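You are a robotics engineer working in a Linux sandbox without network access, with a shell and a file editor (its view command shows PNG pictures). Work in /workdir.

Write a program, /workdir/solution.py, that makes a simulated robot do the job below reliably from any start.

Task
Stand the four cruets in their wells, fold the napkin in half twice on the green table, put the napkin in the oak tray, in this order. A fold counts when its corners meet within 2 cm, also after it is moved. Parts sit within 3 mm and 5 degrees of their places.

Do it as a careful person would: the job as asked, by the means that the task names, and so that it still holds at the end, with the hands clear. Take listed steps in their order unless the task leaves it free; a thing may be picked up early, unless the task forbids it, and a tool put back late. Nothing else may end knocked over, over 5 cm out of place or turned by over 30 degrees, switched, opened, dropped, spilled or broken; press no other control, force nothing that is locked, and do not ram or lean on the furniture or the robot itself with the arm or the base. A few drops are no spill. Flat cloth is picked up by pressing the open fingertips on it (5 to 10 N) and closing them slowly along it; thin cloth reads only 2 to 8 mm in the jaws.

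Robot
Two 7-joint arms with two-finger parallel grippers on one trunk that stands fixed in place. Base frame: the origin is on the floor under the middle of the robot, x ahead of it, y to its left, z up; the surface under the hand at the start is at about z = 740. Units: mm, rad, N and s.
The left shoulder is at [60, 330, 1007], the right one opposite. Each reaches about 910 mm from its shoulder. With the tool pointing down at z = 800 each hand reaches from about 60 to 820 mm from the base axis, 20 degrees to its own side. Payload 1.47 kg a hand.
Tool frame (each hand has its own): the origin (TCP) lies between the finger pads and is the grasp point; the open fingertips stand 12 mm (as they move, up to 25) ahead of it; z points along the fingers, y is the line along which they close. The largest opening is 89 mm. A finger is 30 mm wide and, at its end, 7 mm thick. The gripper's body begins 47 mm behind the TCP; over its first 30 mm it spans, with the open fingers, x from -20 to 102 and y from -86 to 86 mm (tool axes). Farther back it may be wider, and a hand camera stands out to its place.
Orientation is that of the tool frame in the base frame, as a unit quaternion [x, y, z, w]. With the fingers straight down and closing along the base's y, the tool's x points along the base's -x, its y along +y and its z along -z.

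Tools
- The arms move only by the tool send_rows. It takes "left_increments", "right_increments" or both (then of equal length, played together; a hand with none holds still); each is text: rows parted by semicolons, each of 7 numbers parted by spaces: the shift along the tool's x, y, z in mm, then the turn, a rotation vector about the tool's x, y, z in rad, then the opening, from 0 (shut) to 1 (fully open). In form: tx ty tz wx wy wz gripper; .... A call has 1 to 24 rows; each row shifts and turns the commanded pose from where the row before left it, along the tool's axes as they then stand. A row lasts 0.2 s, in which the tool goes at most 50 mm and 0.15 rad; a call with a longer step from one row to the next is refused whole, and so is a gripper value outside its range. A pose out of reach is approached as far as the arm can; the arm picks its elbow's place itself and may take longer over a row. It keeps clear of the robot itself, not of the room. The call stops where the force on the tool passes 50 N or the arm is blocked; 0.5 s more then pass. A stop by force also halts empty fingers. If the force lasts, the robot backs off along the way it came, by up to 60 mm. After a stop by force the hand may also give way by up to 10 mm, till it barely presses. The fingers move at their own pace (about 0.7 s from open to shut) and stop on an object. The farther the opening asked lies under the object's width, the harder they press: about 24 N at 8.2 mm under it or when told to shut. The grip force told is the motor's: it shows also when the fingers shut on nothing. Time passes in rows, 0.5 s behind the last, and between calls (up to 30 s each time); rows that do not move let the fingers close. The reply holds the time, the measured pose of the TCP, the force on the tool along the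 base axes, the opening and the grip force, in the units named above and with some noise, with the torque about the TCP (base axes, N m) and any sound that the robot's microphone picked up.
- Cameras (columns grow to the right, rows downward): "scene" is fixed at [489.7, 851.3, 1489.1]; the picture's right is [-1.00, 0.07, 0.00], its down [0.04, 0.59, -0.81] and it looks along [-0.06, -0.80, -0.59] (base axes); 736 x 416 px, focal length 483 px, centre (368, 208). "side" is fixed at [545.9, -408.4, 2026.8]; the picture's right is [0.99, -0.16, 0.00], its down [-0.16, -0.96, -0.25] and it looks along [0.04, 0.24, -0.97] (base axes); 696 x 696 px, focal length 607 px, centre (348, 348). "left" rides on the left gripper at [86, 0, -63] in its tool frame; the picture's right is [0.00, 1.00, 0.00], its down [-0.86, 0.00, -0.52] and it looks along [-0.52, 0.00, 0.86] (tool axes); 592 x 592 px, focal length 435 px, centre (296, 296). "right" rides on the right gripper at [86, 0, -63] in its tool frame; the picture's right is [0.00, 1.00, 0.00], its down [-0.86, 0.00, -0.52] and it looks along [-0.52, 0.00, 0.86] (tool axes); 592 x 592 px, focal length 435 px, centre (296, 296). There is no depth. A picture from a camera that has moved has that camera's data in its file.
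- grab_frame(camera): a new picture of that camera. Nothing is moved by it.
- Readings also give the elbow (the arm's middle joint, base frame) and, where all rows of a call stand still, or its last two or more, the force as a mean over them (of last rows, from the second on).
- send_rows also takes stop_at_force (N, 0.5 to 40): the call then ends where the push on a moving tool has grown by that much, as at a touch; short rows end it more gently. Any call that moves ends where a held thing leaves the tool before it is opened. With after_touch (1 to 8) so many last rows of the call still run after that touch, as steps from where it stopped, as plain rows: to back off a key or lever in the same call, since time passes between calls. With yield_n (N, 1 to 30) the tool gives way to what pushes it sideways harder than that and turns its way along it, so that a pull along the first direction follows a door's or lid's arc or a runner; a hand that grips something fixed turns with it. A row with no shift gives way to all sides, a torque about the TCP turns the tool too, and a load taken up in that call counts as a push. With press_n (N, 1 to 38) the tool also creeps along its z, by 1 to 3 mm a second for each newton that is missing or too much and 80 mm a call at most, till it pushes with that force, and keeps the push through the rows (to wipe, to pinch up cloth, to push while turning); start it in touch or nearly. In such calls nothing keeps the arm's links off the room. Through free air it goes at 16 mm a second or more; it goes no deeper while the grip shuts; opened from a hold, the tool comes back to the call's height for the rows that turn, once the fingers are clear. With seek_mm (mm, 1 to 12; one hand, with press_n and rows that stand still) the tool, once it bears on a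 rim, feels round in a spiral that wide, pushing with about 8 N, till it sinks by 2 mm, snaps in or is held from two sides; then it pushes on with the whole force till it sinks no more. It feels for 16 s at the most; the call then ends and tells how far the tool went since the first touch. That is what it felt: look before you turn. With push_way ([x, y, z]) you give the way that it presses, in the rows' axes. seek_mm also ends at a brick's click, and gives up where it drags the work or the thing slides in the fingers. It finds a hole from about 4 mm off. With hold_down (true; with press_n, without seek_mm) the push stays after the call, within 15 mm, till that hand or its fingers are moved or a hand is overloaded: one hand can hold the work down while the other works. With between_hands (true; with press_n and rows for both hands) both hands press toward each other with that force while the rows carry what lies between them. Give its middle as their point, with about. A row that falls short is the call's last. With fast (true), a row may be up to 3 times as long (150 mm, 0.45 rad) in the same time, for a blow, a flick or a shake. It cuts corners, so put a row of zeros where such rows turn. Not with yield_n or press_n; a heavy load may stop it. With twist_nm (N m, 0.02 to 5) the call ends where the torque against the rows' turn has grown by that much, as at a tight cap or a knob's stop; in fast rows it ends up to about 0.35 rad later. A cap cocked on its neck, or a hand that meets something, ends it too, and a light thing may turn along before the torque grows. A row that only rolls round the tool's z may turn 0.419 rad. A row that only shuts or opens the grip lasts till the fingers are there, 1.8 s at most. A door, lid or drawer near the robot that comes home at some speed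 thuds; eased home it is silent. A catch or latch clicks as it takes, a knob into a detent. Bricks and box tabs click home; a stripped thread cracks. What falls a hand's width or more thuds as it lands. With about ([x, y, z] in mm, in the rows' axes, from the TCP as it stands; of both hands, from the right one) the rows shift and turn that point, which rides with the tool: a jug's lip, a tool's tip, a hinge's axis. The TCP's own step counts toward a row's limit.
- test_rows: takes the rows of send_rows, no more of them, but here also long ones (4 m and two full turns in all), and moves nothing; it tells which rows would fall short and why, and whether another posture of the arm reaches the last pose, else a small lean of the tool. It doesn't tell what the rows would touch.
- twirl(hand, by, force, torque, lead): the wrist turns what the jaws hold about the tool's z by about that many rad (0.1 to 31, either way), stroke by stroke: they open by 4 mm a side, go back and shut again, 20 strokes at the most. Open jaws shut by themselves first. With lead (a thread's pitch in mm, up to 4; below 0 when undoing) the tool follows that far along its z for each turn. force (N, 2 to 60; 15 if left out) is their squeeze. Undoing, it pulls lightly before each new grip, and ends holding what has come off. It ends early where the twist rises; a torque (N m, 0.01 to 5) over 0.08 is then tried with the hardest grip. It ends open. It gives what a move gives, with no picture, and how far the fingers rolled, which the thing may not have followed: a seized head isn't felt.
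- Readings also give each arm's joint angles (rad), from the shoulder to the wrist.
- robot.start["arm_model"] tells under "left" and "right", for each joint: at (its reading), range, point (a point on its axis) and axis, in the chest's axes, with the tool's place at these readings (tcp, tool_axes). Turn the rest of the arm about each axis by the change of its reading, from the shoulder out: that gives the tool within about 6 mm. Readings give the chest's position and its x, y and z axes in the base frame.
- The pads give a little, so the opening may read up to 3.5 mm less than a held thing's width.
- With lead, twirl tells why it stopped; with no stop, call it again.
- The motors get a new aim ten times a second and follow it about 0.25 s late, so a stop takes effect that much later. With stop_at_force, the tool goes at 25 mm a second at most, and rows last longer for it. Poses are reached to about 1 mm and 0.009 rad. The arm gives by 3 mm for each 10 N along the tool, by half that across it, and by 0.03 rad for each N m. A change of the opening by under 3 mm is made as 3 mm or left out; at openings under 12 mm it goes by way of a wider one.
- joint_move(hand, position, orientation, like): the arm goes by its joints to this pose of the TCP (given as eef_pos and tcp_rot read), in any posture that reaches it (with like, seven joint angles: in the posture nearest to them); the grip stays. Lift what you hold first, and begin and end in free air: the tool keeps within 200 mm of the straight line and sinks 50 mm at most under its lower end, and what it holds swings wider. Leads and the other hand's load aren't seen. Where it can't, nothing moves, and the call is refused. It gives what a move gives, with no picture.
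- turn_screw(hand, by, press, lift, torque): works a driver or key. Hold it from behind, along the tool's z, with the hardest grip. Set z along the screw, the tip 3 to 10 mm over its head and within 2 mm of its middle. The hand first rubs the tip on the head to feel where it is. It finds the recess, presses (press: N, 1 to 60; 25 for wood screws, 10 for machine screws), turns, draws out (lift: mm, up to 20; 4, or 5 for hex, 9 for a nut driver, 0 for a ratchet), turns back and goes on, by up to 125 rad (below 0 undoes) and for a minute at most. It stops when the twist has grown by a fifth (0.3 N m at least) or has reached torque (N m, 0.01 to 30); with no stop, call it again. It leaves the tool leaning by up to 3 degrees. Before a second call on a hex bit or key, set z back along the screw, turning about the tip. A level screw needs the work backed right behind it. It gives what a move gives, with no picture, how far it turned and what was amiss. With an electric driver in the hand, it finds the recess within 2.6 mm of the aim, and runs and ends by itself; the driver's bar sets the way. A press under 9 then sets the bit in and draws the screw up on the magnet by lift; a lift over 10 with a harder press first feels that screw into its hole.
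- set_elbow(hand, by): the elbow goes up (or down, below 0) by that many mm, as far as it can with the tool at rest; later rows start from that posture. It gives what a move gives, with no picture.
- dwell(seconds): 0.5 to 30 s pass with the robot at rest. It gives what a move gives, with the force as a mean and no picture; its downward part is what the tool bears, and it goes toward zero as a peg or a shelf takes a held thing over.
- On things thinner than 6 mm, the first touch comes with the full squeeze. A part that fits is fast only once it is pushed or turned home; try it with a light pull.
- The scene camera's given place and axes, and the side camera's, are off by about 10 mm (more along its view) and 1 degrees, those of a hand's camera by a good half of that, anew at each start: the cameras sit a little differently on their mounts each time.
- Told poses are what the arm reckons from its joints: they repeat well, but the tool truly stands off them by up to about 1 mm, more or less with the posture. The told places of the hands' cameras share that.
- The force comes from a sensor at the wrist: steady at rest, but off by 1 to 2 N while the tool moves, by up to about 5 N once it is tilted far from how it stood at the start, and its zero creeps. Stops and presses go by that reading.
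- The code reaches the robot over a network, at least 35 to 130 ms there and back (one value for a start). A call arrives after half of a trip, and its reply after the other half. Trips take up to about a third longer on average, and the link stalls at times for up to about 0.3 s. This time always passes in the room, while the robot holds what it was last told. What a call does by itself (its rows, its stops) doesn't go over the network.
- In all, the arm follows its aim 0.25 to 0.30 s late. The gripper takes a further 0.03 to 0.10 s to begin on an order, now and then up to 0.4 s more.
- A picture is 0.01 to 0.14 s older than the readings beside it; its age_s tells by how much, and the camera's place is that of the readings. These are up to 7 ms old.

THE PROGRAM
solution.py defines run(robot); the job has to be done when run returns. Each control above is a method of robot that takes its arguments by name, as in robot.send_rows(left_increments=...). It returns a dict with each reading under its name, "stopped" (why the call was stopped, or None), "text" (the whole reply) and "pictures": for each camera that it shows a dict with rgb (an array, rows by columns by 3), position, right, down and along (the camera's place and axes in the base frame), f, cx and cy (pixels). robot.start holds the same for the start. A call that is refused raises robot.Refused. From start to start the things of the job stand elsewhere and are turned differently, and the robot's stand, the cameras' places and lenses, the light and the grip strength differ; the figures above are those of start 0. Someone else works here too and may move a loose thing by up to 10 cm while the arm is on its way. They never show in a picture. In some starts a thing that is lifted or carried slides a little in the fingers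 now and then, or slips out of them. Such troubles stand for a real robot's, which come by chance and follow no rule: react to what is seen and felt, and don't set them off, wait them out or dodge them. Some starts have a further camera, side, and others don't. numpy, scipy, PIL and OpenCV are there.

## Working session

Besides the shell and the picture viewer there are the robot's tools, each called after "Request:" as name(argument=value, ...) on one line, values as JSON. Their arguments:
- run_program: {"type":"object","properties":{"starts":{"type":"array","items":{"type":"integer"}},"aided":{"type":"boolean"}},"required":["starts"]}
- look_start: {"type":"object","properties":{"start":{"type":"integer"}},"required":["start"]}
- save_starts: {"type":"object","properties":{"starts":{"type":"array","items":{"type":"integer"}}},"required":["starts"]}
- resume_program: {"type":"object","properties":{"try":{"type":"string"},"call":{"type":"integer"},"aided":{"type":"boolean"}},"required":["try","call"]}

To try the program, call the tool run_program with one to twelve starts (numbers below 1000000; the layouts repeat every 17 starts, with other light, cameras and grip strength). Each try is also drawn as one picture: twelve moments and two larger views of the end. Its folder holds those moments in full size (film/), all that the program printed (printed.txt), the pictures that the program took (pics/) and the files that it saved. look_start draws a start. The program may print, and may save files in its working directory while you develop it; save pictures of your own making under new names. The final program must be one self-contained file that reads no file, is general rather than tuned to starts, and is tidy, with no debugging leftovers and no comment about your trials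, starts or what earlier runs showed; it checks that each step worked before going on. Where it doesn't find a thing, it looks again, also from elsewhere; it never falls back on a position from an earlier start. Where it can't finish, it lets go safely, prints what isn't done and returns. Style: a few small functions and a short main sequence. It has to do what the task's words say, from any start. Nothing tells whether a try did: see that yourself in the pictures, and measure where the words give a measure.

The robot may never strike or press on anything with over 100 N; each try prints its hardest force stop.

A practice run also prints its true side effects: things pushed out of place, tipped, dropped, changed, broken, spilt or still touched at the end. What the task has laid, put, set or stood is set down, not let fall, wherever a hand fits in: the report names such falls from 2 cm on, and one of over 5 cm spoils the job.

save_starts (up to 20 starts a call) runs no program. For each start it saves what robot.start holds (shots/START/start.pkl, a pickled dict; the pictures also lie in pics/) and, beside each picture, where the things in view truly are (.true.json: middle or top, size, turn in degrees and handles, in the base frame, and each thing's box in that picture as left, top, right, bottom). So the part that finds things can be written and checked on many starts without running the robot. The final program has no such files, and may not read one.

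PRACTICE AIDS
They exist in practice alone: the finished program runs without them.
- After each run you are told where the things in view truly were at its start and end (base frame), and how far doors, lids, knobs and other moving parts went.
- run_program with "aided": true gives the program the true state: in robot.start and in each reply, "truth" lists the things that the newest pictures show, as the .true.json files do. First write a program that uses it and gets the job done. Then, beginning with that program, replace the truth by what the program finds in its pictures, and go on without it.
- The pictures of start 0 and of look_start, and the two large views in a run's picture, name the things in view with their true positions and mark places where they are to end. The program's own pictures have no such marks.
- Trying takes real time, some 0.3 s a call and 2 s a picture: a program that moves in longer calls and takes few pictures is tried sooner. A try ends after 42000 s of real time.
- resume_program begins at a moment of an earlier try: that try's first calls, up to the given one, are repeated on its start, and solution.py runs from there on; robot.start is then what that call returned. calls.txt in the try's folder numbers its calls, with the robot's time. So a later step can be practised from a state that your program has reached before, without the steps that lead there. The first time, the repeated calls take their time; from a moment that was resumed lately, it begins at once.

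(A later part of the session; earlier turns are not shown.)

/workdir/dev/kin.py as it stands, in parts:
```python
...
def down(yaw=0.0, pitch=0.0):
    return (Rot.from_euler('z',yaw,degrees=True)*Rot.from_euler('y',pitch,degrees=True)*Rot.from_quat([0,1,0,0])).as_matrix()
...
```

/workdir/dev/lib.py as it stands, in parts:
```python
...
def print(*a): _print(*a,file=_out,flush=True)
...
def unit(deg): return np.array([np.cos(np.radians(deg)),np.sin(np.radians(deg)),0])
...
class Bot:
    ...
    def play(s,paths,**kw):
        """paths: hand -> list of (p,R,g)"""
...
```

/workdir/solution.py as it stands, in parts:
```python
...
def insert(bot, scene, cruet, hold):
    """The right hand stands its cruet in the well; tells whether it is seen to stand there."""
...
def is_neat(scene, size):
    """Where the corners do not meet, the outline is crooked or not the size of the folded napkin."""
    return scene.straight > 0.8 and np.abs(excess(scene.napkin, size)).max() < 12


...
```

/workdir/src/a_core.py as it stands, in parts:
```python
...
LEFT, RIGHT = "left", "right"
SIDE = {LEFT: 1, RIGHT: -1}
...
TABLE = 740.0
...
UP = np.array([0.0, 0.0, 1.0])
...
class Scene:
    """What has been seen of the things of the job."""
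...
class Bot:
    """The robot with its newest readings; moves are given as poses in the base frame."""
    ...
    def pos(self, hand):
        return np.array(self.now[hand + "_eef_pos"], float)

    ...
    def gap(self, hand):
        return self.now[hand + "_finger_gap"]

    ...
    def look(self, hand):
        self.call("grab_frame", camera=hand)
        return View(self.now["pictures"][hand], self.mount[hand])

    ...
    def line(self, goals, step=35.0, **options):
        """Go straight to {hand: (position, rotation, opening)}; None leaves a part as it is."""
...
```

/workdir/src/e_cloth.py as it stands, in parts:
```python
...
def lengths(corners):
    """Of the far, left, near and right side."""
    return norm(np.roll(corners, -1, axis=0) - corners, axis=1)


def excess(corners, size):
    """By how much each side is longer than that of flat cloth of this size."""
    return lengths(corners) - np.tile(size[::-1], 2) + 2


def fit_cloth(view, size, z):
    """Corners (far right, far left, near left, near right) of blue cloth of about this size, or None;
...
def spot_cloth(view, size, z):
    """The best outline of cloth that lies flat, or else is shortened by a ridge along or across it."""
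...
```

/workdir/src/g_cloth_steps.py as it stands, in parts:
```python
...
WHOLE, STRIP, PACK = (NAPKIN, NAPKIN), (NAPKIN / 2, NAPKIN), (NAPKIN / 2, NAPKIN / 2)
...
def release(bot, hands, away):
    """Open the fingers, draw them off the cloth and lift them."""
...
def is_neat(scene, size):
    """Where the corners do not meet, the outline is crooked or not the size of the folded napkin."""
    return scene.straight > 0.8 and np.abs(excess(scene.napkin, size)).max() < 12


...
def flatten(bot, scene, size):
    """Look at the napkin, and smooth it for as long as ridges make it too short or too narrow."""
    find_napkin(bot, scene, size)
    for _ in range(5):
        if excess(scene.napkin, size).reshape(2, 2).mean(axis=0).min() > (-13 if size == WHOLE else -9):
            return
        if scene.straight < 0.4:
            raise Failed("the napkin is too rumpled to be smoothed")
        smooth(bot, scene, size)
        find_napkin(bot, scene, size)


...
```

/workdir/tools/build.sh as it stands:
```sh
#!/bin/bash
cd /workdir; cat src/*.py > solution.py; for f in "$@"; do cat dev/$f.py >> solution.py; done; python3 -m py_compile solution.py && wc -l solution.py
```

Request:
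run_program(starts=[3553,3554,3555,3556,3557,3558,3559,3560,3561,3562,3563,3564])

```text
start 3553: the program ran to its end; ended at 421 s after 275 calls; force stops 0; side effects: none; picture: runs/042_start3553/film.png
truly, at the start (base frame, mm): salt shaker middle [670.0, 241.0, 771.0], turned 95.0 degrees; pepper shaker middle [401.0, 217.0, 773.0], turned 11.0 degrees; vinegar cruet middle [487.0, 240.0, 785.0], turned -128.0 degrees; oil cruet middle [587.0, 194.0, 785.0], turned 138.0 degrees; napkin middle [531.0, -85.0, 741.0], its own corners [[723.0, -226.0, 741.0], [671.0, 106.0, 741.0], [339.0, 54.0, 741.0], [387.0, -273.0, 741.0]], 100% lying open; green table top [695.0, -133.0, 740.0], turned 90.0 degrees; oak tray top [474.0, -430.0, 748.0], turned 90.0 degrees; oak tray middle [510.0, -430.0, 752.0], turned -90.0 degrees
truly, at the end (base frame, mm): salt shaker middle [630.0, -333.0, 779.0], turned 69.0 degrees; pepper shaker middle [632.0, -388.0, 781.0], turned 54.0 degrees; vinegar cruet middle [631.0, -448.0, 793.0], turned -138.0 degrees; oil cruet middle [631.0, -518.0, 793.0], turned 123.0 degrees; napkin middle [474.0, -429.0, 750.0], its own corners [[396.0, -347.0, 749.0], [394.0, -346.0, 750.0], [393.0, -346.0, 751.0], [396.0, -350.0, 749.0]], 26% lying open; green table top [695.0, -133.0, 740.0], turned 90.0 degrees; oak tray top [474.0, -430.0, 748.0], turned 90.0 degrees; oak tray middle [510.0, -430.0, 752.0], turned -90.0 degrees; tray leaflet middle [906.0, -317.0, 873.0], turned -104.0 degrees
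The cruets stand in their wells and the folded napkin lies in the tray.

start 3554: the program ran to its end; ended at 405 s after 266 calls; force stops 0; side effects: none; picture: runs/042_start3554/film.png
truly, at the start (base frame, mm): salt shaker middle [371.0, 152.0, 771.0], turned -142.0 degrees; pepper shaker middle [664.0, 115.0, 773.0], turned 132.0 degrees; vinegar cruet middle [674.0, 187.0, 785.0], turned 78.0 degrees; oil cruet middle [439.0, 161.0, 785.0], turned 8.0 degrees; napkin middle [467.0, -134.0, 741.0], its own corners [[650.0, -287.0, 741.0], [619.0, 48.0, 741.0], [284.0, 17.0, 741.0], [312.0, -313.0, 741.0]], 100% lying open; green table top [645.0, -183.0, 740.0], turned 90.0 degrees; oak tray top [424.0, -480.0, 748.0], turned 90.0 degrees; oak tray middle [460.0, -480.0, 752.0], turned -90.0 degrees
truly, at the end (base frame, mm): salt shaker middle [580.0, -383.0, 779.0], turned 122.0 degrees; pepper shaker middle [580.0, -437.0, 781.0], turned 104.0 degrees; vinegar cruet middle [579.0, -500.0, 793.0], turned 34.0 degrees; oil cruet middle [581.0, -567.0, 793.0], turned 5.0 degrees; napkin middle [423.0, -477.0, 750.0], its own corners [[347.0, -393.0, 749.0], [344.0, -393.0, 750.0], [343.0, -393.0, 751.0], [346.0, -397.0, 749.0]], 26% lying open; green table top [645.0, -183.0, 740.0], turned 90.0 degrees; oak tray top [424.0, -480.0, 748.0], turned 90.0 degrees; oak tray middle [460.0, -480.0, 752.0], turned -90.0 degrees; tray leaflet middle [832.0, -409.0, 873.0], turned -76.0 degrees
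The cruets stand in their wells and the folded napkin lies in the tray.

start 3555: the program ran to its end; ended at 400 s after 296 calls; force stops 0; side effects: none; picture: runs/042_start3555/film.png
truly, at the start (base frame, mm): salt shaker middle [296.0, 328.0, 771.0], turned -48.0 degrees; pepper shaker middle [296.0, 390.0, 773.0], turned -177.0 degrees; vinegar cruet middle [480.0, 376.0, 785.0], turned 64.0 degrees; oil cruet middle [706.0, 302.0, 785.0], turned 84.0 degrees; napkin middle [445.0, 82.0, 741.0], its own corners [[636.0, -60.0, 741.0], [586.0, 272.0, 741.0], [254.0, 222.0, 741.0], [300.0, -106.0, 741.0]], 100% lying open; green table top [595.0, 17.0, 740.0], turned 90.0 degrees; oak tray top [374.0, -280.0, 748.0], turned 90.0 degrees; oak tray middle [410.0, -280.0, 752.0], turned -90.0 degrees
truly, at the end (base frame, mm): salt shaker middle [530.0, -183.0, 779.0], turned -80.0 degrees; pepper shaker middle [530.0, -237.0, 781.0], turned 163.0 degrees; vinegar cruet middle [530.0, -299.0, 793.0], turned 38.0 degrees; oil cruet middle [529.0, -366.0, 793.0], turned 67.0 degrees; napkin middle [505.0, 79.0, 743.0], its own corners [[427.0, 161.0, 741.0], [424.0, 162.0, 742.0], [422.0, 160.0, 742.0], [422.0, 145.0, 741.0]], 26% lying open; green table top [595.0, 17.0, 740.0], turned 90.0 degrees; oak tray top [374.0, -280.0, 748.0], turned 90.0 degrees
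Stopped: the corners of the second fold do not meet. Not done: fold it in half again; put it in the tray.

start 3556: the program ran to its end; ended at 437 s after 285 calls; force stops 0; side effects: none; picture: runs/042_start3556/film.png
truly, at the start (base frame, mm): salt shaker middle [350.0, 285.0, 771.0], turned 160.0 degrees; pepper shaker middle [638.0, 226.0, 773.0], turned -82.0 degrees; vinegar cruet middle [701.0, 211.0, 785.0], turned -20.0 degrees; oil cruet middle [471.0, 261.0, 785.0], turned -67.0 degrees; napkin middle [494.0, -27.0, 741.0], its own corners [[690.0, -162.0, 741.0], [627.0, 168.0, 741.0], [298.0, 106.0, 741.0], [356.0, -219.0, 741.0]], 100% lying open; green table top [695.0, -83.0, 740.0], turned 90.0 degrees; oak tray top [474.0, -380.0, 748.0], turned 90.0 degrees; oak tray middle [510.0, -380.0, 752.0], turned -90.0 degrees
truly, at the end (base frame, mm): salt shaker middle [630.0, -283.0, 779.0], turned 155.0 degrees; pepper shaker middle [631.0, -338.0, 781.0], turned -97.0 degrees; vinegar cruet middle [630.0, -399.0, 793.0], turned -36.0 degrees; oil cruet middle [631.0, -468.0, 793.0], turned -88.0 degrees; napkin middle [477.0, -378.0, 750.0], its own corners [[405.0, -292.0, 749.0], [400.0, -291.0, 750.0], [400.0, -290.0, 751.0], [404.0, -295.0, 749.0]], 26% lying open; green table top [695.0, -83.0, 740.0], turned 90.0 degrees; oak tray top [474.0, -380.0, 748.0], turned 90.0 degrees; oak tray middle [510.0, -380.0, 752.0], turned -90.0 degrees; tray leaflet middle [867.0, -306.0, 873.0], turned -92.0 degrees
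The cruets stand in their wells and the folded napkin lies in the tray.

start 3557: the program ran to its end; ended at 416 s after 270 calls; force stops 0; side effects: none; picture: runs/042_start3557/film.png
truly, at the start (base frame, mm): salt shaker middle [575.0, 254.0, 771.0], turned 114.0 degrees; pepper shaker middle [456.0, 369.0, 773.0], turned 58.0 degrees; vinegar cruet middle [428.0, 229.0, 785.0], turned -125.0 degrees; oil cruet middle [605.0, 356.0, 785.0], turned -62.0 degrees; napkin middle [563.0, 6.0, 741.0], its own corners [[766.0, -120.0, 741.0], [689.0, 204.0, 741.0], [362.0, 130.0, 741.0], [434.0, -193.0, 741.0]], 100% lying open; green table top [745.0, -33.0, 740.0], turned 90.0 degrees; oak tray top [524.0, -330.0, 748.0], turned 90.0 degrees
truly, at the end (base frame, mm): salt shaker middle [680.0, -233.0, 779.0], turned 100.0 degrees; pepper shaker middle [681.0, -289.0, 781.0], turned 29.0 degrees; vinegar cruet middle [681.0, -350.0, 793.0], turned -121.0 degrees; oil cruet middle [681.0, -417.0, 793.0], turned -88.0 degrees; napkin middle [525.0, -326.0, 750.0], its own corners [[447.0, -244.0, 750.0], [446.0, -246.0, 750.0], [445.0, -244.0, 751.0], [447.0, -247.0, 749.0]], 27% lying open; green table top [745.0, -33.0, 740.0], turned 90.0 degrees; oak tray top [524.0, -330.0, 748.0], turned 90.0 degrees; oak tray middle [560.0, -330.0, 752.0], turned -90.0 degrees; tray leaflet middle [968.0, -187.0, 873.0], turned -73.0 degrees
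The cruets stand in their wells and the folded napkin lies in the tray.

start 3558: the program ran to its end; ended at 381 s after 272 calls; force stops 0; side effects: none; picture: runs/042_start3558/film.png
truly, at the start (base frame, mm): salt shaker middle [573.0, 268.0, 771.0], turned 22.0 degrees; pepper shaker middle [443.0, 366.0, 773.0], turned 58.0 degrees; vinegar cruet middle [382.0, 187.0, 785.0], turned 175.0 degrees; oil cruet middle [310.0, 232.0, 785.0], turned -35.0 degrees; napkin middle [445.0, -18.0, 741.0], its own corners [[636.0, -160.0, 741.0], [586.0, 173.0, 741.0], [254.0, 122.0, 741.0], [300.0, -205.0, 741.0]], 100% lying open; green table top [595.0, -83.0, 740.0], turned 90.0 degrees; oak tray top [374.0, -380.0, 748.0], turned 90.0 degrees; oak tray middle [410.0, -380.0, 752.0], turned -90.0 degrees; tray leaflet middle [770.0, -246.0, 873.0], turned -98.0 degrees
truly, at the end (base frame, mm): salt shaker middle [531.0, -282.0, 779.0], turned 7.0 degrees; pepper shaker middle [531.0, -338.0, 781.0], turned 23.0 degrees; vinegar cruet middle [530.0, -398.0, 793.0], turned 147.0 degrees; oil cruet middle [531.0, -467.0, 793.0], turned -34.0 degrees; napkin middle [375.0, -379.0, 750.0], its own corners [[299.0, -296.0, 749.0], [297.0, -295.0, 750.0], [296.0, -295.0, 751.0], [298.0, -301.0, 749.0]], 26% lying open; oak tray top [374.0, -380.0, 748.0], turned 90.0 degrees; oak tray middle [410.0, -380.0, 752.0], turned -90.0 degrees; tray leaflet middle [770.0, -246.0, 873.0], turned -98.0 degrees
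The cruets stand in their wells and the folded napkin lies in the tray.

start 3559: the program ran to its end; ended at 433 s after 291 calls; force stops 0; side effects: none; picture: runs/042_start3559/film.png
truly, at the start (base frame, mm): salt shaker middle [663.0, 227.0, 771.0], turned 57.0 degrees; pepper shaker middle [487.0, 255.0, 773.0], turned 172.0 degrees; vinegar cruet middle [361.0, 366.0, 785.0], turned -7.0 degrees; oil cruet middle [251.0, 401.0, 785.0], turned -129.0 degrees; napkin middle [408.0, 55.0, 741.0], its own corners [[592.0, -96.0, 741.0], [558.0, 238.0, 741.0], [224.0, 204.0, 741.0], [254.0, -125.0, 741.0]], 100% lying open; green table top [595.0, -33.0, 740.0], turned 90.0 degrees; oak tray top [374.0, -330.0, 748.0], turned 90.0 degrees; oak tray middle [410.0, -330.0, 752.0], turned -90.0 degrees
truly, at the end (base frame, mm): salt shaker middle [531.0, -232.0, 779.0], turned 40.0 degrees; pepper shaker middle [530.0, -287.0, 781.0], turned 161.0 degrees; vinegar cruet middle [531.0, -347.0, 793.0], turned -35.0 degrees; oil cruet middle [532.0, -417.0, 793.0], turned -125.0 degrees; napkin middle [376.0, -327.0, 750.0], its own corners [[300.0, -243.0, 749.0], [298.0, -243.0, 750.0], [296.0, -243.0, 751.0], [296.0, -250.0, 749.0]], 27% lying open; green table top [595.0, -33.0, 740.0], turned 90.0 degrees; oak tray top [374.0, -330.0, 748.0], turned 90.0 degrees; oak tray middle [410.0, -330.0, 752.0], turned -90.0 degrees; tray leaflet middle [780.0, -297.0, 873.0], turned -95.0 degrees
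The cruets stand in their wells and the folded napkin lies in the tray.

start 3560: the program ran to its end; ended at 630 s after 371 calls; force stops 0; side effects: none; picture: runs/042_start3560/film.png
truly, at the start (base frame, mm): salt shaker middle [503.0, 254.0, 771.0], turned 40.0 degrees; pepper shaker middle [486.0, 147.0, 773.0], turned 158.0 degrees; vinegar cruet middle [672.0, 227.0, 785.0], turned -104.0 degrees; oil cruet middle [411.0, 114.0, 785.0], turned 61.0 degrees; napkin middle [595.0, -68.0, 741.0], its own corners [[786.0, -210.0, 741.0], [736.0, 123.0, 741.0], [404.0, 72.0, 741.0], [450.0, -255.0, 741.0]], 100% lying open; green table top [745.0, -133.0, 740.0], turned 90.0 degrees; oak tray top [524.0, -430.0, 748.0], turned 90.0 degrees; oak tray middle [560.0, -430.0, 752.0], turned -90.0 degrees
truly, at the end (base frame, mm): salt shaker middle [681.0, -333.0, 779.0], turned 37.0 degrees; pepper shaker middle [681.0, -387.0, 781.0], turned -161.0 degrees; vinegar cruet middle [680.0, -449.0, 793.0], turned -107.0 degrees; oil cruet middle [681.0, -517.0, 793.0], turned 58.0 degrees; napkin middle [527.0, -441.0, 750.0], its own corners [[448.0, -359.0, 750.0], [445.0, -359.0, 750.0], [445.0, -361.0, 751.0], [451.0, -361.0, 749.0]], 25% lying open; green table top [745.0, -133.0, 740.0], turned 90.0 degrees; oak tray top [524.0, -430.0, 748.0], turned 90.0 degrees; oak tray middle [560.0, -430.0, 752.0], turned -90.0 degrees; tray leaflet middle [917.0, -282.0, 873.0], turned -94.0 degrees
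The cruets stand in their wells and the folded napkin lies in the tray.

start 3561: the program ran to its end; ended at 479 s after 317 calls; force stops 0; side effects: none; picture: runs/042_start3561/film.png
truly, at the start (base frame, mm): salt shaker middle [315.0, 330.0, 771.0], turned -113.0 degrees; pepper shaker middle [484.0, 406.0, 773.0], turned 5.0 degrees; vinegar cruet middle [437.0, 273.0, 785.0], turned 61.0 degrees; oil cruet middle [549.0, 380.0, 785.0], turned -164.0 degrees; napkin middle [428.0, 4.0, 741.0], its own corners [[613.0, -146.0, 741.0], [577.0, 188.0, 741.0], [243.0, 152.0, 741.0], [275.0, -177.0, 741.0]], 100% lying open; green table top [595.0, -33.0, 740.0], turned 90.0 degrees; oak tray top [374.0, -330.0, 748.0], turned 90.0 degrees; oak tray middle [410.0, -330.0, 752.0], turned -90.0 degrees; tray leaflet middle [802.0, -276.0, 873.0], turned -79.0 degrees
truly, at the end (base frame, mm): salt shaker middle [533.0, -232.0, 779.0], turned -103.0 degrees; pepper shaker middle [534.0, -288.0, 781.0], turned 4.0 degrees; vinegar cruet middle [533.0, -349.0, 793.0], turned 62.0 degrees; oil cruet middle [533.0, -417.0, 793.0], turned 175.0 degrees; napkin middle [376.0, -328.0, 750.0], its own corners [[299.0, -245.0, 749.0], [296.0, -245.0, 750.0], [294.0, -246.0, 751.0], [298.0, -248.0, 749.0]], 27% lying open; green table top [595.0, -33.0, 740.0], turned 90.0 degrees; oak tray top [377.0, -330.0, 748.0], turned 90.0 degrees; oak tray middle [413.0, -330.0, 752.0], turned -90.0 degrees; tray leaflet middle [802.0, -276.0, 873.0], turned -79.0 degrees
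The cruets stand in their wells and the folded napkin lies in the tray.

start 3562: the program ran to its end; ended at 481 s after 354 calls; force stops 0; side effects: none; picture: runs/042_start3562/film.png
truly, at the start (base frame, mm): salt shaker middle [593.0, 268.0, 771.0], turned 111.0 degrees; pepper shaker middle [343.0, 316.0, 773.0], turned -168.0 degrees; vinegar cruet middle [490.0, 387.0, 785.0], turned 0.0 degrees; oil cruet middle [766.0, 340.0, 785.0], turned -51.0 degrees; napkin middle [447.0, 63.0, 741.0], its own corners [[642.0, -75.0, 741.0], [583.0, 256.0, 741.0], [254.0, 198.0, 741.0], [307.0, -129.0, 741.0]], 100% lying open; green table top [645.0, -33.0, 740.0], turned 90.0 degrees; oak tray top [424.0, -330.0, 748.0], turned 90.0 degrees; oak tray middle [460.0, -330.0, 752.0], turned -90.0 degrees
truly, at the end (base frame, mm): salt shaker middle [578.0, -235.0, 779.0], turned 90.0 degrees; pepper shaker middle [578.0, -289.0, 781.0], turned 165.0 degrees; vinegar cruet middle [577.0, -351.0, 793.0], turned -52.0 degrees; oil cruet middle [578.0, -419.0, 793.0], turned -79.0 degrees; napkin middle [423.0, -328.0, 750.0], its own corners [[346.0, -245.0, 749.0], [346.0, -244.0, 750.0], [345.0, -244.0, 751.0], [345.0, -249.0, 749.0]], 26% lying open; green table top [645.0, -33.0, 740.0], turned 90.0 degrees; oak tray top [423.0, -331.0, 748.0], turned 90.0 degrees; oak tray middle [459.0, -331.0, 752.0], turned -90.0 degrees; tray leaflet middle [850.0, -193.0, 873.0], turned -98.0 degrees
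The cruets stand in their wells and the folded napkin lies in the tray.

start 3563: the program ran to its end; ended at 410 s after 284 calls; force stops 0; side effects: none; picture: runs/042_start3563/film.png
truly, at the start (base frame, mm): salt shaker middle [468.0, 98.0, 772.0], turned -145.0 degrees; pepper shaker middle [372.0, 79.0, 774.0], turned -16.0 degrees; vinegar cruet middle [440.0, 207.0, 785.0], turned 92.0 degrees; oil cruet middle [516.0, 232.0, 785.0], turned -21.0 degrees; napkin middle [410.0, -77.0, 742.0], its own corners [[610.0, -204.0, 741.0], [540.0, 114.0, 741.0], [213.0, 50.0, 741.0], [278.0, -273.0, 741.0]], 98% lying open; green table top [595.0, -183.0, 740.0], turned 90.0 degrees; oak tray top [374.0, -480.0, 748.0], turned 90.0 degrees; oak tray middle [410.0, -480.0, 752.0], turned -90.0 degrees
truly, at the end (base frame, mm): salt shaker middle [530.0, -384.0, 779.0], turned -101.0 degrees; pepper shaker middle [531.0, -440.0, 781.0], turned -18.0 degrees; vinegar cruet middle [530.0, -499.0, 793.0], turned 8.0 degrees; oil cruet middle [529.0, -568.0, 793.0], turned -86.0 degrees; napkin middle [376.0, -479.0, 750.0], its own corners [[300.0, -395.0, 749.0], [299.0, -395.0, 750.0], [298.0, -394.0, 751.0], [298.0, -400.0, 749.0]], 26% lying open; green table top [595.0, -183.0, 740.0], turned 90.0 degrees; oak tray top [374.0, -480.0, 748.0], turned 90.0 degrees; oak tray middle [410.0, -480.0, 752.0], turned -90.0 degrees; tray leaflet middle [811.0, -372.0, 873.0], turned -99.0 degrees
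The cruets stand in their wells and the folded napkin lies in the tray.

start 3564: the program ran to its end; ended at 439 s after 312 calls; force stops 0; side effects: none; picture: runs/042_start3564/film.png
truly, at the start (base frame, mm): salt shaker middle [424.0, 228.0, 771.0], turned 151.0 degrees; pepper shaker middle [724.0, 218.0, 773.0], turned 13.0 degrees; vinegar cruet middle [520.0, 232.0, 785.0], turned 95.0 degrees; oil cruet middle [714.0, 292.0, 785.0], turned -131.0 degrees; napkin middle [518.0, 11.0, 741.0], its own corners [[707.0, -134.0, 741.0], [661.0, 199.0, 741.0], [329.0, 154.0, 741.0], [370.0, -175.0, 741.0]], 100% lying open; green table top [695.0, -33.0, 740.0], turned 90.0 degrees; oak tray top [474.0, -330.0, 748.0], turned 90.0 degrees; oak tray middle [510.0, -330.0, 752.0], turned -90.0 degrees
truly, at the end (base frame, mm): salt shaker middle [630.0, -232.0, 779.0], turned -155.0 degrees; pepper shaker middle [631.0, -288.0, 781.0], turned 9.0 degrees; vinegar cruet middle [631.0, -348.0, 793.0], turned 79.0 degrees; oil cruet middle [630.0, -417.0, 793.0], turned -131.0 degrees; napkin middle [474.0, -327.0, 750.0], its own corners [[396.0, -245.0, 749.0], [395.0, -245.0, 750.0], [393.0, -244.0, 751.0], [395.0, -248.0, 749.0]], 26% lying open; green table top [695.0, -33.0, 740.0], turned 90.0 degrees; oak tray top [474.0, -330.0, 748.0], turned 90.0 degrees; oak tray middle [510.0, -330.0, 752.0], turned -90.0 degrees; tray leaflet middle [928.0, -227.0, 873.0], turned -94.0 degrees
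The cruets stand in their wells and the folded napkin lies in the tray.
```

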